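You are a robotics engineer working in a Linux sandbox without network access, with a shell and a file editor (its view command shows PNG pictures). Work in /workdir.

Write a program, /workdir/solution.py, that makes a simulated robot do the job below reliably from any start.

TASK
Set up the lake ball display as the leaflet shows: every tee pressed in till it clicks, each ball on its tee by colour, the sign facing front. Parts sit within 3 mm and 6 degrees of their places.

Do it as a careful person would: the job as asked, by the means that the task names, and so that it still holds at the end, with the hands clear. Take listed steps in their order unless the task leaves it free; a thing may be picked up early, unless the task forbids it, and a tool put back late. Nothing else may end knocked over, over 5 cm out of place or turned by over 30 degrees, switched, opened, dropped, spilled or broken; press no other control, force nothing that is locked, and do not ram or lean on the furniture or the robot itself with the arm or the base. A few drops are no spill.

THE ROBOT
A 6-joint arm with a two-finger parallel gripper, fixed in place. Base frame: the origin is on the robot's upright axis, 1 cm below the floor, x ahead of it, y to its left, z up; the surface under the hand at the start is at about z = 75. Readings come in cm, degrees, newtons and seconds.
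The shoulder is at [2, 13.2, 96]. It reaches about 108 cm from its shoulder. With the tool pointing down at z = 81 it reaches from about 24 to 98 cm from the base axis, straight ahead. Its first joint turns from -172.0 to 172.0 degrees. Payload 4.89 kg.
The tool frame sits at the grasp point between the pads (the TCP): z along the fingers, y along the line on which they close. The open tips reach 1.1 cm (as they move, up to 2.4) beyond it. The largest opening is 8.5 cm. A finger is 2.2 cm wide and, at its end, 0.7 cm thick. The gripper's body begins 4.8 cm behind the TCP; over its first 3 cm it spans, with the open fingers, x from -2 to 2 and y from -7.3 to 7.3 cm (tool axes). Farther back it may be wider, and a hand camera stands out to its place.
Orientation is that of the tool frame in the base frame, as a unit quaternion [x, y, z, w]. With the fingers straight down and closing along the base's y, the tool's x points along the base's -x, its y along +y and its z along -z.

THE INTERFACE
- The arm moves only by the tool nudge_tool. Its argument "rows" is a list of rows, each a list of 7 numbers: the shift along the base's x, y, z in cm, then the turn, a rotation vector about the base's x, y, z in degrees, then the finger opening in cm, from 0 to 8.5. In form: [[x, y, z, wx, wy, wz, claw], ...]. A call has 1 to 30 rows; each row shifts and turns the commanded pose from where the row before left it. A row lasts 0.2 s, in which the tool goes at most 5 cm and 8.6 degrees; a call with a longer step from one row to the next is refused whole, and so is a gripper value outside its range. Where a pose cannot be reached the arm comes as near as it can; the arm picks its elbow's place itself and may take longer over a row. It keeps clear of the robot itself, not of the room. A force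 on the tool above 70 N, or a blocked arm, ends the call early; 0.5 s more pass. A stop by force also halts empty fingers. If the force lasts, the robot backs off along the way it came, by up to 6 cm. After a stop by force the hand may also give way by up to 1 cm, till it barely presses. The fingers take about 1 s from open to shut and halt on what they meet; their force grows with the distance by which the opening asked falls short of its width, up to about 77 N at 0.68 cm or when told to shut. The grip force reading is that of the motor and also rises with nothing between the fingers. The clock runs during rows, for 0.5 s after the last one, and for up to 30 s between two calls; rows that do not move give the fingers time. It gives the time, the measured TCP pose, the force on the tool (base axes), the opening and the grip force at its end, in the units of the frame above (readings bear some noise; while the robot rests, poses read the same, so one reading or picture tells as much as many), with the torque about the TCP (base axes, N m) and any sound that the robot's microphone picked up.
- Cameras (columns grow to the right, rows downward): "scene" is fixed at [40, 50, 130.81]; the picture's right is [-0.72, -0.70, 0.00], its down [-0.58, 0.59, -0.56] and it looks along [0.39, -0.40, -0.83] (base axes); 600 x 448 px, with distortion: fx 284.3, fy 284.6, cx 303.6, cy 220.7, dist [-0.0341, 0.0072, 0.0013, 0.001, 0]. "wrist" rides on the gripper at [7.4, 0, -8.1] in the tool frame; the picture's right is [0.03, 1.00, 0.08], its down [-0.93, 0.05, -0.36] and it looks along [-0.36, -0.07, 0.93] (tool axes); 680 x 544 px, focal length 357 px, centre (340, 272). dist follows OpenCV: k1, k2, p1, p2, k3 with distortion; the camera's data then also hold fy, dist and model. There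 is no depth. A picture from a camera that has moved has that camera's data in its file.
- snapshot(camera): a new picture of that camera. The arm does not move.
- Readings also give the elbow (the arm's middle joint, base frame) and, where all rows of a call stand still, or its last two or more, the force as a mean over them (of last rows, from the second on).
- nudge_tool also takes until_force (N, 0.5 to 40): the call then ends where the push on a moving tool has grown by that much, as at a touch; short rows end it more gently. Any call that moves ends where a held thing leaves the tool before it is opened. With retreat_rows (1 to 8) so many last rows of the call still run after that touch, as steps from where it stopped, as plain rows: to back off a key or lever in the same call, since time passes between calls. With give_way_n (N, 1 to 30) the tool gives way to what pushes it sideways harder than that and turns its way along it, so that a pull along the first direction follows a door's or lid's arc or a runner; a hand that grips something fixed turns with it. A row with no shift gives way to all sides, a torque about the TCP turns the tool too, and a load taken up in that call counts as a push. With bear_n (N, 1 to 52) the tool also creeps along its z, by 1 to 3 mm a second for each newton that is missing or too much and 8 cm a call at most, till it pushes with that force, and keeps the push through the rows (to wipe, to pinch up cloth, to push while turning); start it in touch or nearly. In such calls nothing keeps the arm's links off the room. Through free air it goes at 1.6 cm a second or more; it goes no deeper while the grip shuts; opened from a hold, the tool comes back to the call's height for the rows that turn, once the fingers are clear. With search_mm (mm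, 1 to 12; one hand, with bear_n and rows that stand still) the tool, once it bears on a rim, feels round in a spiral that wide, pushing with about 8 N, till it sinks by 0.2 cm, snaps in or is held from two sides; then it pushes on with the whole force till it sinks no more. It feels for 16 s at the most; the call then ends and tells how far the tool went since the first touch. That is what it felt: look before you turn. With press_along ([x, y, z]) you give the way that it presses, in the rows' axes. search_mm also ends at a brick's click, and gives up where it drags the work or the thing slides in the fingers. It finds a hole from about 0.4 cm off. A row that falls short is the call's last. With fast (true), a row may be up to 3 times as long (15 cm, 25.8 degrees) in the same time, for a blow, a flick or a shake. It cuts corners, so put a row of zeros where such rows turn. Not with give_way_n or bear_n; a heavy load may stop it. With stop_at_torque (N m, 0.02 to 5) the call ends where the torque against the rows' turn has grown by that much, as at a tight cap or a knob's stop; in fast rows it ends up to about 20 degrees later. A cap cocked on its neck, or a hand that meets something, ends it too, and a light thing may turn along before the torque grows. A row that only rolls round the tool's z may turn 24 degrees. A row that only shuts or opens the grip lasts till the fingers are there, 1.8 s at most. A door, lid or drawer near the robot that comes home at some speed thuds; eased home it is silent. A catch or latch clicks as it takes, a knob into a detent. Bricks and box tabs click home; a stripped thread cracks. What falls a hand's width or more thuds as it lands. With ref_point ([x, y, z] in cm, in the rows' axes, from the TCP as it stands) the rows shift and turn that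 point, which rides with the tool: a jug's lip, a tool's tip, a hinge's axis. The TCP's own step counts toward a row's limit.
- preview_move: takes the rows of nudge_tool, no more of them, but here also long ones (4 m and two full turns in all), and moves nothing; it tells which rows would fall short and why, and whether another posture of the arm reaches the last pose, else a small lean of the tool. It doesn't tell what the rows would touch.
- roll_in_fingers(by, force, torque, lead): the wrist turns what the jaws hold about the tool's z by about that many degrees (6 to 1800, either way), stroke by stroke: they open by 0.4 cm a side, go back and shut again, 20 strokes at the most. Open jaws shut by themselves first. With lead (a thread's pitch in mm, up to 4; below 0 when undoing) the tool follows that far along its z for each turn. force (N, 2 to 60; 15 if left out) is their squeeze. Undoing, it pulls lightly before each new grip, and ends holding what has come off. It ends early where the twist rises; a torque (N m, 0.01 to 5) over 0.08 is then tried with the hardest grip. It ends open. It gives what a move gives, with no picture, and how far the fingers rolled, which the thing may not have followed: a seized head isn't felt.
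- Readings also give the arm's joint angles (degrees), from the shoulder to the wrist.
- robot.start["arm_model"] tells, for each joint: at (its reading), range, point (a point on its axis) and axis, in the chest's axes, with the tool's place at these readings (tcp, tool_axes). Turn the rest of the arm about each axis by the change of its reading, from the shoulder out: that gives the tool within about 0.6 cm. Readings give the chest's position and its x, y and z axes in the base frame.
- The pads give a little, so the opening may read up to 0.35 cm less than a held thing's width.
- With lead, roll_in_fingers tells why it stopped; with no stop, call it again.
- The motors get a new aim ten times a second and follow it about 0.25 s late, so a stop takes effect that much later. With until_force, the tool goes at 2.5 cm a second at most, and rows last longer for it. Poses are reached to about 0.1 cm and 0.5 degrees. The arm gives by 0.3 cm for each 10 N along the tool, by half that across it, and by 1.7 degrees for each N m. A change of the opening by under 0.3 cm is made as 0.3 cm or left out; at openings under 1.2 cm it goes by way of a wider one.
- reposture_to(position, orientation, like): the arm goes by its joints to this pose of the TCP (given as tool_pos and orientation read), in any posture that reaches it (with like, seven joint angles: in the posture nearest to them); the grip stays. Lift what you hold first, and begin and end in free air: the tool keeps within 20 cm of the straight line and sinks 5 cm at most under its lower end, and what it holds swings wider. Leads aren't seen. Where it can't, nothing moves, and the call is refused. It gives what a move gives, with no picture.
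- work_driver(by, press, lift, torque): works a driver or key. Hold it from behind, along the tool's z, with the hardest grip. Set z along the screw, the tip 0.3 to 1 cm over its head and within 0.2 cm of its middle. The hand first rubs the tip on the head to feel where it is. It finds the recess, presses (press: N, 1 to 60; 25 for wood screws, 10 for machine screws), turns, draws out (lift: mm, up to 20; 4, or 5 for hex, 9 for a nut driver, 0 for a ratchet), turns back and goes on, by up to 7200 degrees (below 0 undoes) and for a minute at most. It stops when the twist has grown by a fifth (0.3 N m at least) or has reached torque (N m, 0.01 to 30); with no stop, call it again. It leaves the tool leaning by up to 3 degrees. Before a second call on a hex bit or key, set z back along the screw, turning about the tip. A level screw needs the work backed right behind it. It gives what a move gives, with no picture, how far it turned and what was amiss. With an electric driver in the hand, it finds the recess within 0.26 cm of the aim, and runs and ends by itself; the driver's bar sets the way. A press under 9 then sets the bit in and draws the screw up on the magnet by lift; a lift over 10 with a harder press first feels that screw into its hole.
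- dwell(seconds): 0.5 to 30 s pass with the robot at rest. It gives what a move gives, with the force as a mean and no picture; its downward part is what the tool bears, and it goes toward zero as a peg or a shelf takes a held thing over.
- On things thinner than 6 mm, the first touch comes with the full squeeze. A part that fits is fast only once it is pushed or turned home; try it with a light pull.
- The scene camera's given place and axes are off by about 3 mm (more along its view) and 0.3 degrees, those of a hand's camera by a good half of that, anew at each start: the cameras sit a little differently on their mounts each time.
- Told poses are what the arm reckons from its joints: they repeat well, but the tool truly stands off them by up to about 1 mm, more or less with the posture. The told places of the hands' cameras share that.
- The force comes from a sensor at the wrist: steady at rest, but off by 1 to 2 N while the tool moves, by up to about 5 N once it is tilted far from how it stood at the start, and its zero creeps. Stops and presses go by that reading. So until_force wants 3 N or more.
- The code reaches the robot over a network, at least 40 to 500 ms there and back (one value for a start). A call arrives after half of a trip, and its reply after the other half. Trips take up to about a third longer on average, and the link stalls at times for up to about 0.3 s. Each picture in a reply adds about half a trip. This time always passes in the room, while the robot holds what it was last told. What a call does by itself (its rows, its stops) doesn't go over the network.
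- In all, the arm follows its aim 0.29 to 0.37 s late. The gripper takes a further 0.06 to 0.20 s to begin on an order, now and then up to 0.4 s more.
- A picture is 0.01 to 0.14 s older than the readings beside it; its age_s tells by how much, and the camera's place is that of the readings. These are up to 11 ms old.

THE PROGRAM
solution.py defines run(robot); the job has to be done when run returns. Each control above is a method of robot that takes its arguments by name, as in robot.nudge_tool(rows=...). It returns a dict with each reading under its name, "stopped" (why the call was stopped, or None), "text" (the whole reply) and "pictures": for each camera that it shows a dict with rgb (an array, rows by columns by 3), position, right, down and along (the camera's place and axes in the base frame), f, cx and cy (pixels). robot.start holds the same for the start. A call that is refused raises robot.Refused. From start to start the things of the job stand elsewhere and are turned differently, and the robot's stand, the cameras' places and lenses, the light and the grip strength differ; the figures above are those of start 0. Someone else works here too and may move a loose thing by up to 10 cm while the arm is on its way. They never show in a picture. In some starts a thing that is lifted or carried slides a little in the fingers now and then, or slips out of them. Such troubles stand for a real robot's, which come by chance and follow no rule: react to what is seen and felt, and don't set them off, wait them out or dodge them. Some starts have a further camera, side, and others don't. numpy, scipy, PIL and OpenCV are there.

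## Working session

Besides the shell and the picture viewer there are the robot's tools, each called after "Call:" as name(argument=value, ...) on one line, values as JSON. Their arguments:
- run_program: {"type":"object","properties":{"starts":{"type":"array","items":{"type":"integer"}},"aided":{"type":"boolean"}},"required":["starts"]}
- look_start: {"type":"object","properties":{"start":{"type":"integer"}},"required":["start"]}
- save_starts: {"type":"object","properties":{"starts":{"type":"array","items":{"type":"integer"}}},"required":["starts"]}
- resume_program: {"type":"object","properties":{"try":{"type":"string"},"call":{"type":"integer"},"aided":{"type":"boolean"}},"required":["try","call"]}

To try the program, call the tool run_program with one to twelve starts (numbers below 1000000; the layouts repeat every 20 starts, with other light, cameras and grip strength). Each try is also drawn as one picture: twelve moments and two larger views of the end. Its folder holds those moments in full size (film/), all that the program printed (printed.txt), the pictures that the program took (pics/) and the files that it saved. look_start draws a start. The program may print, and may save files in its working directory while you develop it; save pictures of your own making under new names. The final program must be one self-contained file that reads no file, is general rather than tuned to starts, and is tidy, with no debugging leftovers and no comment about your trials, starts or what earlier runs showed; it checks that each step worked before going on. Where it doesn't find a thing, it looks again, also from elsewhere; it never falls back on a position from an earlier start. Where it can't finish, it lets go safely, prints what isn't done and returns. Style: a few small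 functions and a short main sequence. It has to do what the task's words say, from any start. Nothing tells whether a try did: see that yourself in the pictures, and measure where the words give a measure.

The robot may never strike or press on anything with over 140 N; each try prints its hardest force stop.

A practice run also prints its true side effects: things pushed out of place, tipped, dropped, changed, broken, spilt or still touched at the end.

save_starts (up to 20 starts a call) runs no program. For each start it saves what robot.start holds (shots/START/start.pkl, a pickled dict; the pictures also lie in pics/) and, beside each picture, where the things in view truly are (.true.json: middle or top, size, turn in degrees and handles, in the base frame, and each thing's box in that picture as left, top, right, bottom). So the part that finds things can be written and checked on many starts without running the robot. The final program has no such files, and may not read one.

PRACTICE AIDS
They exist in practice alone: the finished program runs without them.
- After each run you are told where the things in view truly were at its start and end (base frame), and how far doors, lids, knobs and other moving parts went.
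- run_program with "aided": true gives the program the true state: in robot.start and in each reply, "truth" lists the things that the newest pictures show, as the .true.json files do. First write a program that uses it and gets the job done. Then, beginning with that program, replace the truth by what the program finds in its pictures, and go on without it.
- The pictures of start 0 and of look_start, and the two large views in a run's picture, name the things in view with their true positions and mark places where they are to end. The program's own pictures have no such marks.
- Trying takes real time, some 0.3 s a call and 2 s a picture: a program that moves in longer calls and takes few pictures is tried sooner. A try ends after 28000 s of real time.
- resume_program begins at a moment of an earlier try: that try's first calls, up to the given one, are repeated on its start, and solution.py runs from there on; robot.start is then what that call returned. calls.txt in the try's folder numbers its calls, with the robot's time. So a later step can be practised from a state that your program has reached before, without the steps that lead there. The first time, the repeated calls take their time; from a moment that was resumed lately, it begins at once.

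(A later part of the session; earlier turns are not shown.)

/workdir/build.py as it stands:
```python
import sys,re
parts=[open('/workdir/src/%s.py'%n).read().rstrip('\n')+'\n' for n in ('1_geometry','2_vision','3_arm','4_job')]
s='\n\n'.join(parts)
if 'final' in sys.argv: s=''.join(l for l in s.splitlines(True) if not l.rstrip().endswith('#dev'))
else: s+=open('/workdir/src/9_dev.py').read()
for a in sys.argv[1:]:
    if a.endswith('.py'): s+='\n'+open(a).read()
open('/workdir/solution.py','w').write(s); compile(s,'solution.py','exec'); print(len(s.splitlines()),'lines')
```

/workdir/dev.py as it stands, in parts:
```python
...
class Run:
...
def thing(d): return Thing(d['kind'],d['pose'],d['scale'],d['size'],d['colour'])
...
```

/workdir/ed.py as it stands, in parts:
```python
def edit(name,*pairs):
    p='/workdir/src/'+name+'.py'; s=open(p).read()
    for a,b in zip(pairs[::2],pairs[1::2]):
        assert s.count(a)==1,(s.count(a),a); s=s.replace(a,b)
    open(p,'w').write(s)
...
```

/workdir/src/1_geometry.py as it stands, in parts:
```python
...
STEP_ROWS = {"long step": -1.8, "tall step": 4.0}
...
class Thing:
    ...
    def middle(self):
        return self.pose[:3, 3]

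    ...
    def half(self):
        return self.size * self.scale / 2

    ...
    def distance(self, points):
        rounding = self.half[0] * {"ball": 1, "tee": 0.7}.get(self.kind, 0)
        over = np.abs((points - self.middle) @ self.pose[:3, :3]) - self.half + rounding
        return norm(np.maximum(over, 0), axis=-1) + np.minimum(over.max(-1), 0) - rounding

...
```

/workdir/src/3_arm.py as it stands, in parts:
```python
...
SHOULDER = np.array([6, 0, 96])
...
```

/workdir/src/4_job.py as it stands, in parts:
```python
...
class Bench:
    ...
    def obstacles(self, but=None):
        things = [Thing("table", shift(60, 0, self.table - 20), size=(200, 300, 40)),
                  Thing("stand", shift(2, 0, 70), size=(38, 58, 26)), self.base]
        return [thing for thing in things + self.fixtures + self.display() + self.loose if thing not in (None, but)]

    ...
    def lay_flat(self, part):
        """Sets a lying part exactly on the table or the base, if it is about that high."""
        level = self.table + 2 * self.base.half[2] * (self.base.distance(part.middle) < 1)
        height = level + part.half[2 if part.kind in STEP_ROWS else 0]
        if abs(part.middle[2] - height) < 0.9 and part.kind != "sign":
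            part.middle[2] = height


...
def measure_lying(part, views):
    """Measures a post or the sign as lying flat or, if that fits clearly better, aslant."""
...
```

```bash
cd /workdir && sed -n 1,280p src/4_job.py
```

```text
# ---------------------------------------------------------------- looking over the table

# A place is a kind of part and the number of its seat. These are in the leaflet's order.
PLACES = [(kind, index) for kind in ("long step", "tall step", "tee", "post", "sign", "ball")
          for index in range(len(seats(kind)))]
KIT_COLOURS = ["orange"] + 3 * ["white"] + 2 * ["yellow"]
# Reach, bearing and tilt of the tool for the pictures that cover the work area.
SURVEY = [(45, 58, 10), (45, 15, 10), (45, -30, 10), (68, -22, 0), (68, 10, 0), (68, 40, 0)]


class Bench:
    """What is known about the table and the things on it."""

    def __init__(self):
        self.table = ROUGH_TABLE_HEIGHT
        self.base = self.leaflet = self.colours = None
        self.fixtures, self.loose, self.faults = [], [], []
        self.fitted = {}  # for each filled place, the grip with which its part was put in
        self.swerves = cycle((0, 7, -7, 14, -14))

    def seated(self, place):
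        """The part as it sits in its place."""
        kind, index = place
        return Thing(kind, self.base.pose @ shift(*seats(kind)[index] * self.base.scale), self.base.scale,
                     colour=self.colours[index] if kind == "ball" else None)

    def missing(self):
        return [place for place in PLACES if place not in self.fitted]

    def display(self):
        return [self.seated(place) for place in self.fitted]

    def obstacles(self, but=None):
        things = [Thing("table", shift(60, 0, self.table - 20), size=(200, 300, 40)),
                  Thing("stand", shift(2, 0, 70), size=(38, 58, 26)), self.base]
        return [thing for thing in things + self.fixtures + self.display() + self.loose if thing not in (None, but)]

    def unhidden(self, view):
        """The view without the pixels that the fitted parts take up."""
        view = deepcopy(view)
        for part in self.display():
            view.cover(part.corners())
        return view

    def lay_flat(self, part):
        """Sets a lying part exactly on the table or the base, if it is about that high."""
        level = self.table + 2 * self.base.half[2] * (self.base.distance(part.middle) < 1)
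        height = level + part.half[2 if part.kind in STEP_ROWS else 0]
        if abs(part.middle[2] - height) < 0.9 and part.kind != "sign":
            part.middle[2] = height


def overview(arm, bench):
    """Views of the whole work area, from other places each time."""
    arm.claw, swerve, views = WIDE_OPEN, next(bench.swerves), []
    for reach, angle, tilt in SURVEY:
        tool = shift(*SHOULDER) @ turn(Z * (angle + swerve)) @ shift(reach, 0, 24) @ turn(Y * tilt) @ FINGERS_DOWN
        arm.travel(postures_for(tool[None])[0], bench.obstacles())
        views.append(arm.view())
    return views


def look_around(arm, bench, point, distance, count, lean=38, front=None):
    """Views of a point from different sides; if it has a front, rather from there."""
    sides, shares = np.array(list(product(range(0, 360, 15), (1, 0.5)))).T
    cameras = (shift(*point) @ turn(np.outer(sides, Z)) @ turn(np.outer(180 + lean * shares, Y))
               @ turn(Z * -90) @ shift(0, 0, -distance))
    penalties, views = 12 * (1 - shares), []
    if front is not None:
        penalties += 20 * ramp(abs(wrap(sides - bearing(front))), 45, 135)
    for _ in range(count):
        side = sides[arm.reach_any(cameras @ inv(arm.mount), bench.obstacles(), penalties)]
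        penalties = penalties + 24 * ramp(abs(wrap(sides - side)), 90, 0)
        views.append(arm.view())
    return views


def keep_out(leaflet):
    """The leaflet, and the room's sides behind it and beyond the table's end."""
    level = shift(*leaflet.middle) @ turn(Z * bearing(leaflet.pose[:3, 0]))
    return [Thing("card", leaflet.pose @ shift(0, 0, -4), size=(44, 32, 10)),
            Thing("wall", level @ shift(0, 40, 0), size=(300, 40, 200)),
            Thing("wall", level @ shift(92, 0, 0), size=(40, 300, 200))]


def take_stock(bench, views):
    """Lists the loose parts that the views show."""
    views = [bench.unhidden(view) for view in views]
    for view in views:
        view.cover(bench.leaflet.corners())
    bench.fixtures, bench.loose = keep_out(bench.leaflet), []
    known = views, bench.table, bench.base.scale
    flat = [part for kind in ("sign", "long step", "tall step", "post") for part in find_parts(kind, *known)]
    for part in flat:
        bench.lay_flat(part)
    for part in flat + find_balls(*known) + spot_tees(*known):
        within_reach = norm((part.middle - SHOULDER)[:2]) < 100
        if within_reach and all(thing.distance(part.middle) > 0.45 for thing in bench.obstacles()):
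            bench.loose.append(part)
    bench.loose.sort(key=lambda part: bench.base.distance(part.middle) > 1)  # what lies on the base goes first
    bench.fixtures += find_cash_box(views, bench.table, bench.leaflet)
    note("stock", "".join(p.colour[0].upper() if p.colour else p.kind[:2] + " " for p in bench.loose))  #dev
    keep_bench(bench)  #dev


def get_bearings(arm, bench, _attempt):
    """Finds the base, reads the leaflet and lists the parts."""
    views = overview(arm, bench)
    bench.base = find_base(views, bench.table)
    bench.table = bench.base.middle[2] - bench.base.half[2]
    bench.leaflet = find_leaflet(views, bench.table)
    bench.fixtures = keep_out(bench.leaflet)
    bench.colours = read_colours(bench.leaflet, views)
    if sorted(bench.colours) != KIT_COLOURS:
        raise Setback("the leaflet's colours do not show clearly")
    close = look_around(arm, bench, bench.base.middle, 29, 3, 45) + look_around(arm, bench, bench.base.middle, 25, 1, 5)
    error = calibrate(bench.base, close + clearest(views, bench.base.middle, 2))
    bench.table = bench.base.middle[2] - bench.base.half[2]
    arm.mount_error = arm.mount_error @ error
    for view in views:
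        view.pose = view.pose @ error
    note("base", bench.base.middle, bearing(bench.base.pose[:3, 0]), "size", bench.base.scale * 26, "table", bench.table, "".join(c[0] for c in bench.colours))  #dev
    take_stock(bench, views)


def track_base(bench, views):
    """Follows small shifts of the base. Tells False if it is missing from views that should show it."""
    views = [bench.unhidden(view) for view in views]
    pose, quality = measure(bench.base, views, (0.5, 0.5, 0.02, 0, 0, 2), 0.8)
    edges = bench.base.points(felt_outline("base", bench.base.size / 2)[:, 0])
    note("track", quality, (pose - bench.base.pose)[:3, 3], turn_between(bench.base.pose, pose)[2], sum(view.sees(edges).sum() for view in views))  #dev
    if sum(view.sees(edges).sum() for view in views) < 30:
        return True
    if quality > 0.5:
        bench.base.pose = pose
    return quality > 0.5


def look_again(arm, bench):
    views = overview(arm, bench)
    if not track_base(bench, clearest(views, bench.base.middle)):
        pose = find_base(views, bench.table).pose
        bench.base.pose = raised(pose, bench.base.middle[2] - pose[2, 3])
    if not track_base(bench, look_around(arm, bench, bench.base.middle, 34, 2)):
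        raise Setback("the base does not show clearly")
    take_stock(bench, views)


def look_at_display(arm, bench):
    views = look_around(arm, bench, bench.base.middle + 9 * Z, 33, 2, front=-bench.base.pose[:3, 1])
    if not track_base(bench, views):
        raise Setback("the base is no longer where it was")
    return views


def measure_lying(part, views):
    """Measures a post or the sign as lying flat or, if that fits clearly better, aslant."""
    part.pose, quality = measure(part, views, (1, 1, 0.3 * (part.kind == "sign"), 0, 0, 8), 1)
    aslant = part.pose
    for reach in (1, 0.5, 0.3, 0.2):
        aslant, better = measure(part.posed(aslant), views, (1, 1, 1, 6, 6, 6), reach)
    note("lying", quality, better, (aslant - part.pose)[:3, 3], turn_between(part.pose, aslant))  #dev
    if quality < 0.8 and better > quality + 0.2:
        part.pose, quality = aslant, better
    return quality > 0.55 and orient(part, views)


def examine(arm, bench, part):
    """Measures a loose part from close by, or strikes it off the list if it is not there."""
    views = look_around(arm, bench, part.middle, 22, 2)
    if part.kind == "tee":
        found = [tee for tee in find_tees(views, bench.table, part.scale)
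                 if all(thing.distance(tee.middle) > 0 for thing in bench.display())]
        for tee in found:
            if abs(tee.pose[2, 2]) < 0.15:
                tee.pose = frame(tee.middle, tee.pose[:3, 2] * (1, 1, 0), Z)
                bench.lay_flat(tee)
    else:
        found = [part] if measure_lying(part, views) else []
    for thing in found:
        thing.close_views = views
    note("examined", part.kind, len(found), found[0].middle if found else "", [round(float(t.pose[2, 2]), 3) for t in found])  #dev
    bench.loose = found + [other for other in bench.loose if other is not part and not any(
        other.kind == thing.kind == "tee" and thing.distance(other.middle) < 2.6 for thing in found)]


def locate(arm, bench, wanted):
    """A loose part like the wanted one."""
    while parts := [part for part in bench.loose if (part.kind, part.colour) == (wanted.kind, wanted.colour)]:
        part = parts[0]
        if part.close_views or part.kind in ("ball", *STEP_ROWS):
            return part
        try:
            examine(arm, bench, part)
        except Setback:
            note("SETBACK examine", part.kind, part.middle)  #dev
            bench.loose.remove(part)
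    raise Setback("it is not to be seen")


# ---------------------------------------------------------------- picking up

# For each kind, the least turn about its upright that leaves it as it was.
SYMMETRY = {"long step": 180, "tall step": 180, "tee": 15, "post": 180, "sign": 360, "ball": 15}
SPARE_OPENING, SQUEEZE = 1.5, 0.8


def grips(part):
    """Tool poses in the part's frame that grip it, each with a cost for being less sure."""
    top = part.half[2]
    sides = turn(np.outer(np.arange(0, 360, 90 if part.kind == "post" else SYMMETRY[part.kind]), Z))
    # A hold is the place (x, z) of the middle of the pads' ends, the tool's tilt and a cost.
    if part.kind == "tee":
        holds = [(0, top - 0.8, 0, 0), (0, top - 0.2, 0, 3), (0, top - 0.4, 20, 4)]
        holds += [(x, top - 0.3, tilt, 7 * x) for x in (1.1, 1.25) for tilt in (35, 45, 55)]
    elif part.kind == "post":
        holds = [(1.0, z, tilt, 0.2 * abs(z) + 0.03 * abs(tilt - 45))
                 for z in (-1.5, 0, 1.5, 3) for tilt in (30, 45, 60, 75, 90)]
    elif part.kind == "sign":
        sides = turn(np.outer((90, -90), X))
        holds = [(x, out + 0.5 * abs(np.sin(np.radians(2 * tilt))), tilt, 0.2 * abs(x) + 0.02 * abs(tilt) + 6 * out)
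                 for x in (-3, -2, -1, 0, 1, 2, 3) for out in (0.1, 0.5, 0.93) for tilt in range(-60, 61, 15)]
    elif part.kind == "ball":
        holds = [(0, 0, tilt, 0.05 * tilt) for tilt in (0, 15, 30, 45)]
    else:
        holds = [(0, top - depth, tilt, 0.05 * tilt + 4 * (0.5 - depth)) for depth in (0.5, 0.1) for tilt in (0, 15, 30)]
    ends = [FINGERS_DOWN @ turn(Z * roll) @ shift(0, 0, 1.1 - finger_tip(part.grip_width)) for roll in (0, 180)]
    poses, costs = zip(*[(side @ shift(x, 0, z) @ turn(Y * tilt) @ end, cost)
                         for side, (x, z, tilt, cost), end in product(sides, holds, ends)])
    return np.array(poses), np.array(costs)


def alike_poses(thing):
    return thing.pose @ turn(np.outer(np.arange(0, 360, SYMMETRY[thing.kind]), Z))


def jaw_sweep(arm, part):
    """The hand's spheres, both shut on a part and opened around it, and some along the camera's sight."""
    sight = [(*share * arm.mount[:3, 3], 0.8) for share in (0.4, 0.55, 0.7, 0.85)]
    return np.vstack([sight] + [hand_spheres(part.grip_width + spare, arm.mount) for spare in (0, SPARE_OPENING)])


def wood_risk(bench, part, tools):
    """For each tool pose, how likely the opened finger tips come down on a wooden holder."""
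    sides = (part.grip_width + SPARE_OPENING) / 2 + np.array([-0.3, 0.3, 0.9])
    tips = apply(tools, lattice((-1.3, -0.6, 0, 0.6, 1.3), [*sides, *-sides], [finger_tip(part.grip_width)]))
    wood = [view.likeness("wood", tips) for view in part.close_views]
    return (np.mean(wood or [0], axis=0) * (tips[..., 2] < bench.table + 1.7)).max(1)


def best_placing(arm, bench, seat, grip, start):
    """The cost of the handiest way to put a gripped part in its seat, and the posture for it."""
    tools = alike_poses(seat) @ grip
    postures = postures_for(tools)
    costs = working_costs(tools, jaw_sweep(arm, seat), bench.obstacles()) + wrist_work(start, postures)
    return costs.min(), postures[costs.argmin()]


def choose_grip(arm, bench, part, seat, attempt):
    """The grip and posture that suit both the part as it lies and its seat. Later attempts vary it."""
    poses, costs = grips(part)
    tools = part.pose @ poses
    costs += 12 * wood_risk(bench, part, tools) + 8 * ramp(part.distance((tools @ arm.mount)[:, :3, 3]), 7, 4)
    costs += np.random.default_rng(attempt).uniform(0, attempt, len(costs))
    postures = postures_for(tools)
    costs = (np.tile(costs, 2) + working_costs(tools, jaw_sweep(arm, part), bench.obstacles(but=part))
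             + wrist_work(arm.posture, postures))
    best, best_cost = None, np.inf
    for tried, index in enumerate(np.argsort(costs)):
        if costs[index] + 0.2 * tried >= best_cost:
            break
        grip = poses[index % len(poses)]
        cost = costs[index] + best_placing(arm, bench, seat, grip, postures[index])[0]
        if cost < best_cost:
            best, best_cost = (grip, postures[index]), cost
    if best is None:
        keep_bench(bench)  #dev
        raise Setback("there is no room to grip it")
    note("grip", part.kind, best_cost, best[0][:3, 3], best[0][:3, 2], best[1])  #dev
    return best
```

```bash
cd /workdir && sed -n 281,540p src/4_job.py
```

```text
def let_go(arm, part):
    arm.held = None
    arm.set_claw(part.grip_width + SPARE_OPENING)
    arm.move(backed_off(arm.tool), step=1.3)


def shut_on(arm, part, tool):
    """Brings the opened fingers to a tool pose and grips the part there."""
    if not arm.move(tool, step=0.35, until_force=6) and norm((arm.tool - tool)[:3, 3]) > 0.25:
        let_go(arm, part)
        raise Setback("the fingers met something")
    arm.set_claw(part.grip_width - SQUEEZE)
    note("gap", arm.gap, part.grip_width, arm.reading["wrist_force"], arm.reading["grasp_force"])  #dev
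    if abs(arm.gap + 0.05 - part.grip_width) > 0.35:
        let_go(arm, part)
        raise Setback("the grip missed it")


def push_flat(arm, bench, sign):
    """Pushes the sign off whatever its long edge leans on, with the shut finger tips."""
    uphill = unit(sign.pose[:3, 2] * sign.pose[2, 2] * (1, 1, 0))
    x, y, _ = sign.middle + (sign.half[2] + 1.6) * uphill
    heights, sides = np.array(list(product((1.4, 2.6), (-1, 1)))).T
    tools = np.array([frame((x, y, bench.table + height + finger_tip(0)), -Z, side * np.cross(uphill, Z))
                      for height, side in zip(heights, sides)])
    arm.set_claw(0)
    costs = working_costs(tools, arm.body(), bench.obstacles()) + 8 * np.tile(heights, 2)
    tool = tools[arm.reach_any(raised(tools, HOVER), bench.obstacles(), costs, margin=0)]
    if arm.move(tool, step=0.3, until_force=5):
        arm.move(shift(*-4.5 * uphill) @ tool, step=0.4, until_force=8)
    arm.move(raised(arm.tool, HOVER), step=1)


def pick(arm, bench, seat, attempt):
    part = locate(arm, bench, seat)
    if part.kind == "sign" and abs(part.pose[2, 2]) > 0.12:
        push_flat(arm, bench, part)
        raise Setback("it lies aslant")
    grip, posture = choose_grip(arm, bench, part, seat, attempt)
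    arm.travel(posture + (0, 0, HOVER, 0, 0, 0), bench.obstacles())
    arm.set_claw(part.grip_width + SPARE_OPENING)
    spread = 1, 1, 0.1 * (part.kind == "ball"), 0, 0, 8 * (SYMMETRY[part.kind] > 90)
    pose, quality = measure(part, [arm.view()], spread, 0.8)
    note("relook", quality, (pose - part.pose)[:3, 3], turn_between(part.pose, pose)[2])  #dev
    if quality < 0.55:
        raise Setback("it is no longer where it was")
    part.pose = pose
    shut_on(arm, part, part.pose @ grip)
    arm.held, arm.taken_at = part.moved(inv(arm.tool)), arm.posture
    arm.held.middle[1] = 0  # the jaws have centred it
    bench.loose.remove(part)
    arm.move(raised(arm.tool, HOVER), step=1)


def put_back(arm, bench):
    """Sets the held part down, if possible where it was taken from."""
    with suppress(Setback):
        arm.travel(arm.taken_at + (0, 0, HOVER, 0, 0, 0), bench.obstacles())
    if part := arm.held:
        arm.move(raised(arm.tool, bench.table - arm.tool[2, 3]), step=0.25, until_force=4)
        let_go(arm, part)


# ---------------------------------------------------------------- fitting

def check_hold(arm, view):
    """Corrects the held part's pose if the view shows that it has slid in the fingers."""
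    part = arm.held.moved(arm.tool)
    tilt = {"ball": 0, "tee": 0.1}.get(part.kind, 0.5)
    spread = 0.12, 0.05, 0.3, tilt, tilt, tilt
    fits = [measure(part, [view], spread, 0.25, arm.tool, slide) for slide in lattice((0, -0.5, 0.5), [0], (0, -0.5, 0.5))]
    pose, quality = max(fits, key=lambda fit: fit[1] - 0.25 * norm((fit[0] - part.pose)[:3, 3]))
    note("in hand", quality, (inv(arm.tool) @ pose - arm.held.pose)[:3, 3], turn_between(arm.held.pose, inv(arm.tool) @ pose), np.abs(part.posed(pose).corners() - part.corners()).max())  #dev
    if quality > 0.55 and np.abs(part.posed(pose).corners() - part.corners()).max() > 0.28:
        arm.held.pose = inv(arm.tool) @ pose


def line_up(arm, bench, place):
    """Brings the held part over its place, and gives the tool pose at which it is home."""
    hover = ENGAGEMENT[place[0]] + 2
    for _ in range(4):
        cost, posture = best_placing(arm, bench, bench.seated(place), inv(arm.held.pose), arm.posture)
        if cost < np.inf:
            arm.travel(posture + (0, 0, hover, 0, 0, 0), bench.obstacles())
        view = arm.view()
        check_hold(arm, view)
        if not track_base(bench, [view]):
            raise Setback("the base is no longer where it was")
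        homes = alike_poses(bench.seated(place)) @ inv(arm.held.pose)
        home = min(homes, key=lambda home: norm(turn_between(arm.tool, home)))
        if norm((raised(home, hover) - arm.tool)[:3, 3]) < 1:
            return home
    raise Setback("it could not be lined up")


def trial_aims(seat, home):
    """Tool poses around the reckoned one, the likeliest first."""
    closing = home[:3, 1]
    offsets = 0.16 * lattice(range(-2, 3), range(-5, 6), [0])
    for across, along, _ in sorted(offsets, key=lambda offset: np.hypot(1.4 * offset[0], offset[1])):
        if seat.kind == "sign":
            yield seat.pose @ twist((0, along, 0, 0, 0, 7 * across)) @ inv(seat.pose) @ home
        else:
            yield shift(*across * closing + along * np.cross(closing, Z)) @ home


def feel_in(arm, seat, home):
    """Lowers the held part gently; where it meets the rim, lifts it and tries a little aside."""
    rim = ENGAGEMENT[seat.kind] * seat.scale
    arm.move(raised(home, rim + 0.8), step=0.3, until_force=6)
    for aim in trial_aims(seat, home):
        arm.follow([raised(aim, (arm.tool - home)[2, 3])])
        if arm.move(raised(aim, -0.8), step=0.13, until_force=4 if seat.kind == "ball" else 7):
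            raise Setback("there is nothing under it")
        height = (arm.tool - home)[2, 3]
        note("touch", (arm.tool - home)[:3, 3], arm.reading["wrist_force"])  #dev
        if height < 0.8:
            if height > 0.25 and seat.kind != "ball":
                arm.move(raised(arm.tool, -1.2), step=0.1, until_force=12)
            return
        arm.move(raised(arm.tool, max(rim - height, 0) + 0.5))
    raise Setback("it does not go in")


def sits_right(bench, place, views):
    seat = bench.seated(place)
    fits = [measure(seat, [view], (0.3, 0.3, 0.1, 0, 0, 0), 0.4) for view in views]
    note("check", place, [(round(float(q), 2), (p - seat.pose)[:3, 3]) for p, q in fits])  #dev
    return any(quality > 0.45 and norm((pose - seat.pose)[:3, 3]) < 0.45 for pose, quality in fits)


def confirm(arm, bench, place, views):
    """Makes sure, by these views or further ones, that a part sits in its place."""
    if not sits_right(bench, place, views):
        views = look_around(arm, bench, bench.seated(place).middle, 30, 3)
        if not track_base(bench, views):
            raise Setback("the base is no longer where it was")
        if not sits_right(bench, place, views):
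            del bench.fitted[place]
            raise Setback("it is not in its place")


def press_on(arm, bench, tee):
    """Presses on a tee with the shut finger tips, harder step by step, till it clicks."""
    arm.set_claw(0)
    tools = alike_poses(tee) @ shift(0, 0, tee.half[2] + finger_tip(0)) @ FINGERS_DOWN
    tool = tools[arm.reach_any(raised(tools, 1.2), bench.obstacles(), margin=0)]
    unloaded = arm.reading["wrist_force"][2]
    if not arm.move(raised(tool, -0.8), step=0.15, until_force=5):
        for force in (16, 30, 42, 51, 57, 59):
            if not arm.clicked:
                arm.move(raised(arm.tool, (arm.reading["wrist_force"][2] - unloaded - force) / STIFFNESS), step=0.15)
    note("pressed", arm.clicked, (arm.tool - tool)[:3, 3], arm.reading["wrist_force"])  #dev
    arm.move(raised(arm.tool, HOVER), step=1)


def click_home(arm, bench, place):
    for _ in range(3):
        if not arm.clicked:
            press_on(arm, bench, bench.seated(place))
        if arm.clicked:
            return
        confirm(arm, bench, place, [arm.view()])
    bench.faults.append(f"tee {place[1] + 1} did not click")


def centre_sign(arm, bench, place):
    """Slides the sign till it is midway between the posts."""
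    for _ in range(4):
        views, sign = look_at_display(arm, bench), bench.seated(place)
        pose, quality = measure(sign, views, (0.5, 0.05, 0.1, 0, 0, 0), 1, sign.pose)
        error = (inv(sign.pose) @ pose)[0, 3]
        note("centre", quality, (inv(sign.pose) @ pose)[:3, 3], title_contrast(sign, views))  #dev
        if quality < 0.45 or abs(error) < 0.15:
            return
        tool = sign.pose @ bench.fitted[place]
        arm.reach_any(backed_off(tool)[None], bench.obstacles(), margin=0)
        arm.set_claw(sign.grip_width + SPARE_OPENING)
        shut_on(arm, sign, tool)
        bench.fitted[place] = shift(-error, 0, 0) @ bench.fitted[place]
        tool = sign.pose @ bench.fitted[place]
        arm.follow([raised(arm.tool, 0.3), raised(tool, 0.3), tool])
        let_go(arm, sign)
    bench.faults.append("the sign is not centred")


def fit(arm, bench, attempt, place):
    """Fetches the part for a place, puts it in and checks it."""
    if attempt:
        look_again(arm, bench)
    if place not in bench.fitted:
        pick(arm, bench, bench.seated(place), attempt)
        home, arm.clicked = line_up(arm, bench, place), False
        feel_in(arm, bench.seated(place), home)
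        bench.fitted[place] = inv(bench.seated(place).pose) @ arm.tool
        let_go(arm, arm.held)
    if place[0] == "sign":
        centre_sign(arm, bench, place)
    confirm(arm, bench, place, [arm.view()])
    if place[0] == "tee":
        click_home(arm, bench, place)


def inspect(arm, bench, attempt):
    """Looks the finished display over, and strikes off what no longer sits in its place."""
    if attempt:
        look_again(arm, bench)
    views = look_at_display(arm, bench)
    for place in PLACES[PLACES.index(("sign", 0)):]:
        with suppress(Setback):
            confirm(arm, bench, place, views)
    sign = bench.seated(("sign", 0))
    if orient(sign, views) and sign.pose[2, 2] < 0:
        bench.faults.append("the sign is upside down")
    if bench.missing():
        look_again(arm, bench)


# ---------------------------------------------------------------- the job

def persist(step, arm, bench, *details):
    """Repeats a step, each time with an empty hand, till it works."""
    for attempt in range(8):
        try:
            return step(arm, bench, attempt, *details)
        except Setback as setback:
            note("SETBACK", step.__name__, *details, setback)  #dev
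            reason = setback
        if arm.held:
            with suppress(Setback):
                put_back(arm, bench)
    raise reason


def run(robot):
    arm, bench = Arm(robot), Bench()
    try:
        persist(get_bearings, arm, bench)
        for _ in range(3):
            for place in bench.missing():
                persist(fit, arm, bench, place)
            persist(inspect, arm, bench)
            if not bench.missing():
                break
    except Setback as setback:
        bench.faults.append(f"stopped because {setback}")
    undone = [f"{kind} {index + 1} is not in place" for kind, index in bench.missing()] + bench.faults
    print("Not done: " + "; ".join(undone) if undone else "The display is set up.")
```

```bash
cd /workdir && ls; cat dev.py; ls -d */ | head; ls runs 2>/dev/null | tail -20; cat rep.py
```

```text
build.py
dev.py
e.py
ed.py
fix0.npy
gb.pkl
geo.py
items.py
kin0.py
lib0.py
meas.py
meas2.py
mkresume.py
mont.py
pics
rep.py
resume.py
runs
shots
solution.py
src
src_old
start0
t.py
th.py
tile.py
tv.py
v
x1.py
x2.py
import sys,glob,pickle,time,json
exec(''.join(open('/workdir/src/%s.py'%n).read() for n in ('1_geometry','2_vision','3_arm','4_job')))
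np.set_printoptions(suppress=True,precision=2,linewidth=200)
def note(*a): print(*a)
def keep_bench(b): pass
def keep_route(*a): pass
class Run:
    def __init__(s,name):
        s.dir=sorted(glob.glob('/workdir/runs/*'+name))[-1]; s.dev=pickle.load(open(s.dir+'/dev.pkl','rb')); s.numbers=list(s.dev['views']); s.fits=s.dev['fits']; s.files=sorted(glob.glob(s.dir+'/pics/*wrist.png'),key=lambda f:int(f.split('/')[-1].split('_')[0]))
    def picture(s,n): return dict(s.dev['views'][n]['picture'],rgb=cv2.imread(s.files[s.numbers.index(n)+1])[...,::-1])
    def view(s,n,error=None):
        d=s.dev['views'][n]; v=View(s.picture(n),d['error'] if error is None else error,d['tool'],d['gap']); v.number=n; v.truth=d['truth']; v.gap=d['gap']; v.held=d['held'] and thing(d['held']); return v
    def fit_views(s,f):
        vs=[s.view(n) for n in f['views']]
        for v,m in zip(vs,f['free']): v.free=cv2.imdecode(m,0).astype(np.float32)
        return vs
    @property
    def error(s): return s.dev['views'][s.numbers[-1]]['error']
    @property
    def mount(s):
        d=s.dev['views'][s.numbers[0]]; return inv(d['tool'])@camera_pose(d['picture'])
def thing(d): return Thing(d['kind'],d['pose'],d['scale'],d['size'],d['colour'])
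def draw(view,things,held=False,k=1,colour=(0,0,255),im=None):
    if im is None:
        im=np.ascontiguousarray((view.rgb*(0.75+0.25*view.free[...,None])).clip(0,255).astype(np.uint8)[...,::-1]); im=cv2.resize(im,None,fx=k,fy=k,interpolation=cv2.INTER_CUBIC)
    for t in things:
        P=t.points(outline(t,apply(inv(t.pose@zoom(t.scale)),[view.eye])[0],held)[:,0])
        if t.kind=='leaflet': P=np.vstack([P,t.points(square_edge(np.zeros(3),X*21,Y*14.85)[:,0]),plan_points(t,seats('ball'))])
        for u in view.project(P): cv2.circle(im,tuple(int(a) for a in ((u+.5)*k).clip(-9999,9999)),1,(255,0,0) if t.kind=='tee' else colour,-1)
    return im
def label(im,text): cv2.putText(im,text,(5,18),0,0.6,(0,0,255),2); return im
def sheet(ims,cols=3,out='v/a.png',k=1):
    ims=list(ims)
    while len(ims)%cols: ims.append(ims[0]*0)
    im=np.vstack([np.hstack(ims[i:i+cols]) for i in range(0,len(ims),cols)]); cv2.imwrite('/workdir/'+out,cv2.resize(im,None,fx=k,fy=k,interpolation=cv2.INTER_AREA))
if __name__=='__main__':
    r=Run(sys.argv[1]); ims=[]
    for n in map(int,sys.argv[2:]):
        n=r.numbers[n] if n<0 else max(m for m in r.numbers if m<=n)
        v=r.view(n,r.error); im=draw(v,[])
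        for f in r.fits:
            if n in f['views']: im=draw(v,[thing(f['thing']).posed(f['pose'])],f['held'],im=im)
        ims.append(label(im,str(n)))
    sheet(ims,min(3,len(ims)) if len(ims)!=4 else 2,k=1 if len(ims)<3 or len(ims)==4 else 0.75)
def load_bench(r,i=-1):
    d=r.dev['benches'][i]; b=Bench(); b.table=d['table']; b.base=thing(d['base']); b.leaflet=thing(d['leaflet']); b.fitted=d['fitted']; b.colours='orange yellow yellow white white white'.split()
    b.fixtures=[thing(t) for t in d['fixtures']]; b.loose=[thing(t) for t in d['loose']]; return b
class FakeArm:
    def __init__(s,r): s.mount=r.mount; s.posture=np.array([55,10,95,0,90,0.])
pics/
runs/
shots/
src/
src_old/
start0/
v/
018_start18
018_start19
018_start220
018_start222
018_start223
018_start224
019_start18
019_start301
019_start302
019_start303
019_start304
019_start305
019_start306
019_start307
019_start308
019_start309
019_start310
019_start311
020_start305
021_start305
import sys,glob,re,pickle,numpy as np
np.set_printoptions(suppress=True,precision=2)
for d in sorted(sum((glob.glob('runs/%s*'%a) for a in sys.argv[1:]),[])):
    L=open(d+'/log.txt').read().splitlines(); out=[]; odd=[]; n=0; kind=''; F=[]
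    for l in L:
        w=l.split()
        if len(w)<2: continue
        if w[1]=='grip': out.append([w[2][:2],0,''])
        elif w[1]=='touch': out[-1][1]+=1
        elif w[1]=='pressed': out[-1][2]+='/%d%s'%(float(w[-1][:-1]),'' if w[2]=='True' else '!')
        elif w[1]=='gap': F.append(float(w[-1]))
        elif w[1] in('SETBACK','!!','CRASH','travel'): odd.append(l[:170])
        elif w[1]=='in' and float(w[-1])>.28 and float(w[3])>.55: odd.append(l+' '+out[-1][0])
        elif w[1]=='check' and (l.count('array')>2 or max(map(float,re.findall(r'\((\d\.\d+), array',l)))<.55): odd.append(re.sub(r'array|\s\s+','',l)[:170])
        elif w[1]=='relook' and .55<float(w[2])<.65: odd.append(l+' '+out[-1][0])
        elif w[1]=='examined' and w[3]=='0': odd.append(l)
        elif w[1]=='centre': out[-1][2]+='c'
    print(d[5:],'grip %d'%np.median(F or [0]),' '.join('%s%d%s'%tuple(o) for o in out).replace('ccc','C'),L[-1])
    last=None
    for l in odd[:14]: print('    ',l)
```

```bash
cd /workdir && cat runs/021_start305/log.txt | head -30; cat > x1.py <<'E'
from dev import *
r=Run('021_start305')
print(len(r.files),len(r.numbers), r.numbers[:30])
for f in r.fits:
    if f['thing']['kind']=='sign': print(f['call'],f['views'],f['quality'],f['pose'][:3,3])
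print([ (b['call'],b['table']) for b in r.dev['benches']])
E
python x1.py
```

```text
[13] track 1.0 [ 0.05 -0.03 -0.02] -0.01 354
[17] track 1.0 [-0.03  0.02  0.02] 0.04 245
[17] stock si WYWWYO
[21] lying 0.52 0.98 [ 0.03 -0.11 -0.05] [ 3.86 14.89 -0.15]
[21] examined sign 1 [43.62 -7.89 75.39] [0.265]
[26] SETBACK fit ('sign', 0) it lies aslant
[39] track 1.0 [ 0.04 -0.03 -0.01] -0.03 367
[43] track 1.0 [-0.03  0.03  0.02] 0.01 246
[43] stock po WYYWOW
[43] SETBACK fit ('sign', 0) it is not to be seen
[55] track 1.0 [ 0.01 -0.03 -0.03] -0.07 337
[59] track 1.0 [-0.02  0.03  0.  ] 0.07 245
[59] stock WWWYYO
[59] SETBACK fit ('sign', 0) it is not to be seen
[71] track 1.0 [ 0.03 -0.02 -0.01] -0.02 355
[75] track 1.0 [-0.02  0.04  0.01] 0.01 245
[75] stock po WYYWWO
[75] SETBACK fit ('sign', 0) it is not to be seen
[87] track 1.0 [ 0.02 -0.04 -0.02] 0.01 270
[91] track 1.0 [-0.02  0.04  0.02] 0.02 243
[91] stock po po WYWWYO
[91] SETBACK fit ('sign', 0) it is not to be seen
[103] track 1.0 [ 0.03 -0.03 -0.03] -0.05 354
[107] track 1.0 [-0.02  0.02  0.02] 0.04 245
[107] stock WYWWYO
[107] SETBACK fit ('sign', 0) it is not to be seen
[119] track 1.0 [ 0.03 -0.02 -0.02] -0.01 367
[123] track 1.0 [-0.04  0.03  0.03] 0.01 246
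[123] stock po WYYWWO
[123] SETBACK fit ('sign', 0) it is not to be seen
67 66 [3, 5, 7, 9, 11, 13, 15, 17, 19, 21, 29, 31, 33, 35, 37, 39, 41, 43, 45, 47, 49, 51, 53, 55, 57, 59, 61, 63, 65, 67]
17 [7, 5] 0.9298245614035088 [43.61 -7.86 75.52]
17 [11] 0.358974358974359 [114.64  43.77  76.03]
17 [9, 7] 0.18238993710691823 [82.15  9.55 76.04]
17 [13] 0.010526315789473684 [104.59  60.71  76.01]
17 [9] 0.39361702127659576 [99.3   9.45 75.99]
17 [7] 0.0963855421686747 [ 24.   -12.08  75.98]
21 [19, 21] 0.5176991150442478 [43.6  -7.78 75.44]
21 [19, 21] 0.7699115044247787 [43.53 -7.77 75.13]
21 [19, 21] 0.9776785714285714 [43.63 -7.89 75.39]
21 [19, 21] 0.9776785714285714 [43.62 -7.89 75.39]
21 [19, 21] 0.9776785714285714 [43.62 -7.89 75.39]
43 [33, 31] 0.9579439252336449 [44.24 -8.07 74.87]
43 [37] 0.3979591836734694 [117.37  41.11  76.01]
43 [35, 33] 0.07692307692307693 [81.97  8.51 75.95]
43 [35] 0.39473684210526316 [99.47  9.06 75.95]
43 [39] 0.3764705882352941 [96.78 71.82 75.88]
43 [37] 0.0 [123.75  16.75  76.01]
59 [47, 49] 0.9736842105263158 [44.24 -8.1  74.64]
59 [51, 49] 0.4846153846153846 [81.97  6.67 76.07]
59 [49] 0.5116279069767442 [ 24.07 -14.19  76.12]
59 [55, 45] 0.24431818181818182 [82.93 78.03 76.01]
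59 [55] 0.12903225806451613 [125.99  57.19  76.02]
59 [55, 53] 0.064 [108.34  69.79  76.  ]
59 [53] 0.0891089108910891 [113.17  24.41  76.05]
75 [65, 63] 0.9554455445544554 [44.21 -8.01 75.04]
75 [67] 0.38 [99.57  5.74 76.01]
75 [67] 0.10810810810810811 [82.25  7.   75.99]
75 [63] 0.2765957446808511 [92.94 70.9  75.89]
75 [71] 0.0 [108.5   55.25  76.01]
91 [79, 81] 0.985981308411215 [44.22 -8.1  74.67]
91 [81] 0.24444444444444444 [ 23.73 -15.51  76.01]
91 [87] 0.49122807017543857 [122.42  37.15  75.9 ]
91 [77] 0.11458333333333333 [27.48 69.3  75.97]
91 [85] 0.352112676056338 [83.42  7.17 76.05]
91 [85] 0.041666666666666664 [106.26  35.62  76.  ]
91 [77] 0.15 [30.33 60.81 75.94]
107 [97, 95] 0.9780701754385965 [44.25 -8.08 74.78]
107 [101] 0.2716049382716049 [114.74  44.31  76.03]
107 [99, 97] 0.1258741258741259 [82.07  9.59 75.93]
107 [103] 0.2631578947368421 [107.43  67.65  76.01]
107 [103] 0.00980392156862745 [106.04  61.86  76.02]
107 [99] 0.3870967741935484 [99.39  9.5  76.  ]
107 [97] 0.0594059405940594 [ 23.58 -14.33  76.  ]
123 [113, 111] 0.9579439252336449 [44.25 -8.06 74.77]
123 [117] 0.37 [117.57  41.32  76.01]
123 [115, 113] 0.07692307692307693 [81.93  8.75 75.96]
123 [115] 0.39080459770114945 [99.3 12.7 76. ]
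123 [117, 115] 0.1746031746031746 [124.42  16.05  75.9 ]
123 [119] 0.16883116883116883 [99.61 70.86 75.96]
139 [127, 129] 0.9736842105263158 [44.25 -8.09 74.67]
139 [131, 129] 0.5161290322580645 [81.75  6.72 76.06]
139 [135] 0.12280701754385964 [107.19  68.37  75.99]
139 [129] 0.07 [ 22.85 -15.5   75.98]
139 [125] 0.10526315789473684 [82.27 79.2  76.01]
139 [133] 0.1485148514851485 [113.12  24.27  76.03]
139 [135] 0.14130434782608695 [125.95  57.53  76.02]
139 [135] 0.2982456140350877 [96.89 74.52 75.84]
[(17, 74.59537715376598), (43, 74.59537715376598), (59, 74.59537715376598), (75, 74.59537715376598), (91, 74.59537715376598), (107, 74.59537715376598), (123, 74.59537715376598), (139, 74.59537715376598)]
```

```bash
cd /workdir && cat ed.py && cat > e.py <<'E'
from ed import *
edit('4_job','''        height = level + part.half[2 if part.kind in STEP_ROWS else 0]
        if abs(part.middle[2] - height) < 0.9 and part.kind != "sign":
''','''        height = level + part.half.min()
        if abs(part.middle[2] - height) < (0.45 if part.kind == "sign" else 0.9):
''','''        within_reach = norm((part.middle - SHOULDER)[:2]) < 100
        if within_reach and all(thing.distance(part.middle) > 0.45 for thing in bench.obstacles()):
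''','''        room = min(thing.distance(part.middle) for thing in bench.obstacles())
        if room > min(0.45, 0.9 * part.half.min()) and norm((part.middle - SHOULDER)[:2]) < 100:
''','''        found = [part] if measure_lying(part, views) else []
''','''        found = [part] if measure_lying(part, views) else []
        if part.kind == "sign":
            bench.lay_flat(part)
''')
E
python e.py; python build.py resume.py
```

```text
def edit(name,*pairs):
    p='/workdir/src/'+name+'.py'; s=open(p).read()
    for a,b in zip(pairs[::2],pairs[1::2]):
        assert s.count(a)==1,(s.count(a),a); s=s.replace(a,b)
    open(p,'w').write(s)
def between(name,a,b,new):
    """replace from the start of a up to (not including) b; b None = end of file"""
    p='/workdir/src/'+name+'.py'; s=open(p).read(); assert s.count(a)==1,(s.count(a),a); i=s.index(a); j=len(s) if b is None else s.index(b,i+1)
    open(p,'w').write(s[:i]+new+s[j:])
1596 lines
```

Call:
resume_program(try="019_start305", call=279, aided=true)

```text
start 305: the program ran to its end; ended at 710 s after 72 calls; force stops 0; side effects: none; picture: runs/022_start305/film.png
truly, at the start (base frame, cm): display base middle [53.1, 18.5, 76.3], turned -73.0 degrees; long step middle [56.2, -11.1, 75.5], turned -160.0 degrees; tall step middle [33.9, 17.2, 76.6], turned 138.0 degrees; sample ball middle [47.1, 55.5, 77.2], turned -92.0 degrees; sample ball middle [53.4, 48.6, 77.2], turned -67.0 degrees; sample ball middle [46.6, 42.3, 77.2], turned -42.0 degrees; sample ball middle [46.8, 48.9, 77.2], turned -17.0 degrees; sample ball middle [53.2, 42.0, 77.2], turned 8.0 degrees; sample ball middle [53.7, 55.2, 77.2], turned 33.0 degrees; sign post middle [58.3, -22.7, 75.2], turned -79.0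 degrees; sign post middle [42.8, -27.6, 75.2], turned -84.0 degrees; price sign middle [36.4, -4.7, 75.9], turned 81.0 degrees; castle tee middle [32.7, 50.7, 76.8], turned 151.0 degrees; castle tee middle [30.6, 47.4, 76.8], turned 162.0 degrees; castle tee middle [28.4, 44.1, 76.8], turned -123.0 degrees; castle tee middle [36.2, 48.5, 76.8], turned 20.0 degrees
truly, at the end (base frame, cm): display base middle [53.2, 18.4, 76.3], turned -73.0 degrees; long step middle [51.6, 17.9, 77.8], turned -73.0 degrees; tall step middle [56.8, 19.5, 78.8], turned 107.0 degrees; sample ball middle [47.1, 55.5, 77.2], turned -92.0 degrees; sample ball middle [53.4, 48.6, 77.2], turned -67.0 degrees; sample ball middle [46.6, 42.3, 77.2], turned -42.0 degrees; sample ball middle [46.8, 48.9, 77.2], turned -17.0 degrees; sample ball middle [53.2, 42.0, 77.2], turned 8.0 degrees; sample ball middle [53.7, 55.2, 77.2], turned 33.0 degrees; sign post middle [63.3, 13.1, 82.5], turned 107.0 degrees; sign post middle [58.7, 28.5, 82.5], turned 107.0 degrees; price sign middle [61.0, 20.7, 90.1], turned -73.0 degrees; castle tee middle [50.5, 21.5, 79.3], turned 157.0 degrees; castle tee middle [56.8, 19.5, 81.3], turned 90.0 degrees; castle tee middle [52.7, 14.3, 79.3], turned -107.0 degrees; castle tee middle [48.6, 9.2, 77.2], turned -84.0 degrees
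The display is set up.
```

```bash
cd /workdir && cat runs/022_start305/log.txt
```

```text
[13] track 1.0 [ 0.05 -0.04 -0.03] -0.04 355
[17] track 1.0 [-0.03  0.02  0.03] 0.05 246
[17] stock si WYWWYO
[21] lying 0.51 0.97 [ 0.02 -0.12 -0.05] [ 3.83 14.79 -0.2 ]
[21] examined sign 1 [43.62 -7.89 75.4 ] [0.264]
[26] SETBACK fit ('sign', 0) it lies aslant
[39] track 1.0 [ 0.03 -0.02 -0.02] -0.02 365
[43] track 1.0 [-0.03  0.02  0.02] 0.02 247
[43] stock si WYYWWO
[47] lying 0.98 0.99 [0. 0. 0.] [0.12 0.91 0.01]
[47] examined sign 1 [44.26 -8.1  74.88] [0.0]
[47] grip sign 14.32 [-2.25 -2.11  0.  ] [ 0.26  0.97 -0.  ] [  43.68  -10.28   76.99    7.45   76.95 -120.08]
[50] relook 0.82 [0.01 0.03 0.  ] 0.07
[52] gap 5.28 5.26 [0.1, -0.4, 0.1] 66.3
[56] in hand 0.94 [ 0.04 -0.05  0.13] [ 0.27 -0.32 -0.02] 0.2
[56] track 0.24 [0.22 0.07 0.  ] 0.01 4
[59] touch [-0.   -0.    0.09] [1.2, 0.4, 2.9]
[66] track 1.0 [ 0.01 -0.03  0.03] -0.15 269
[66] centre 0.92 [0.12 0.01 0.03] 0.75
[67] check ('sign', 0) [(0.89, array([ 0.16, -0.12,  0.01]))]
[71] track 1.0 [ 0.01 -0.02  0.  ] 0.05 270
[71] check ('sign', 0) [(0.89, array([ 0.12, -0.11,  0.  ])), (0.96, array([ 0.04, -0.12, -0.03]))]
[71] cpu 19.64
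```

View /workdir/runs/022_start305/film.png

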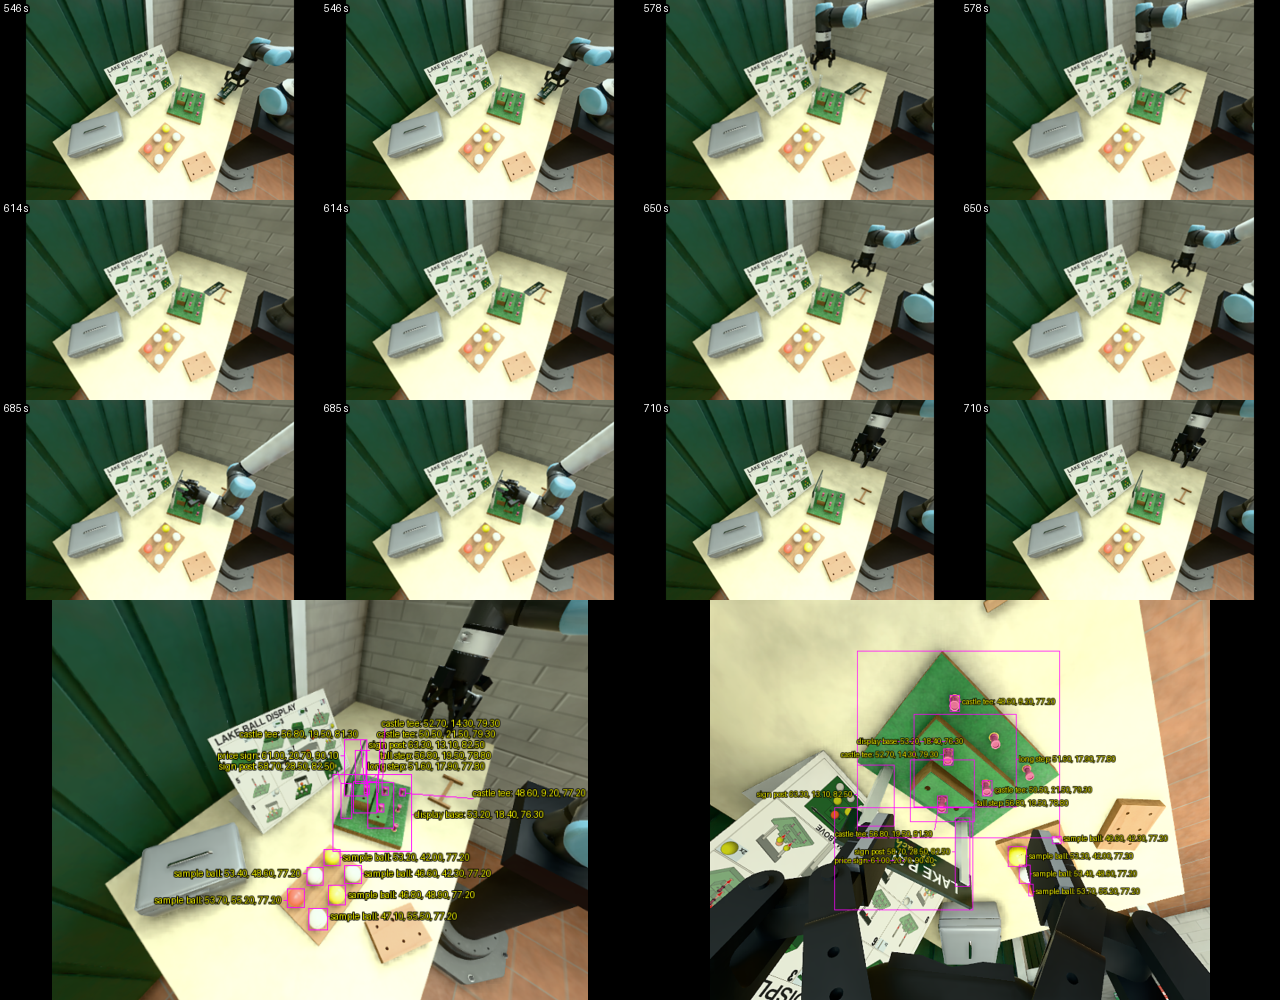

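```bash
cd /workdir && python build.py
```

```text
1586 lines
```

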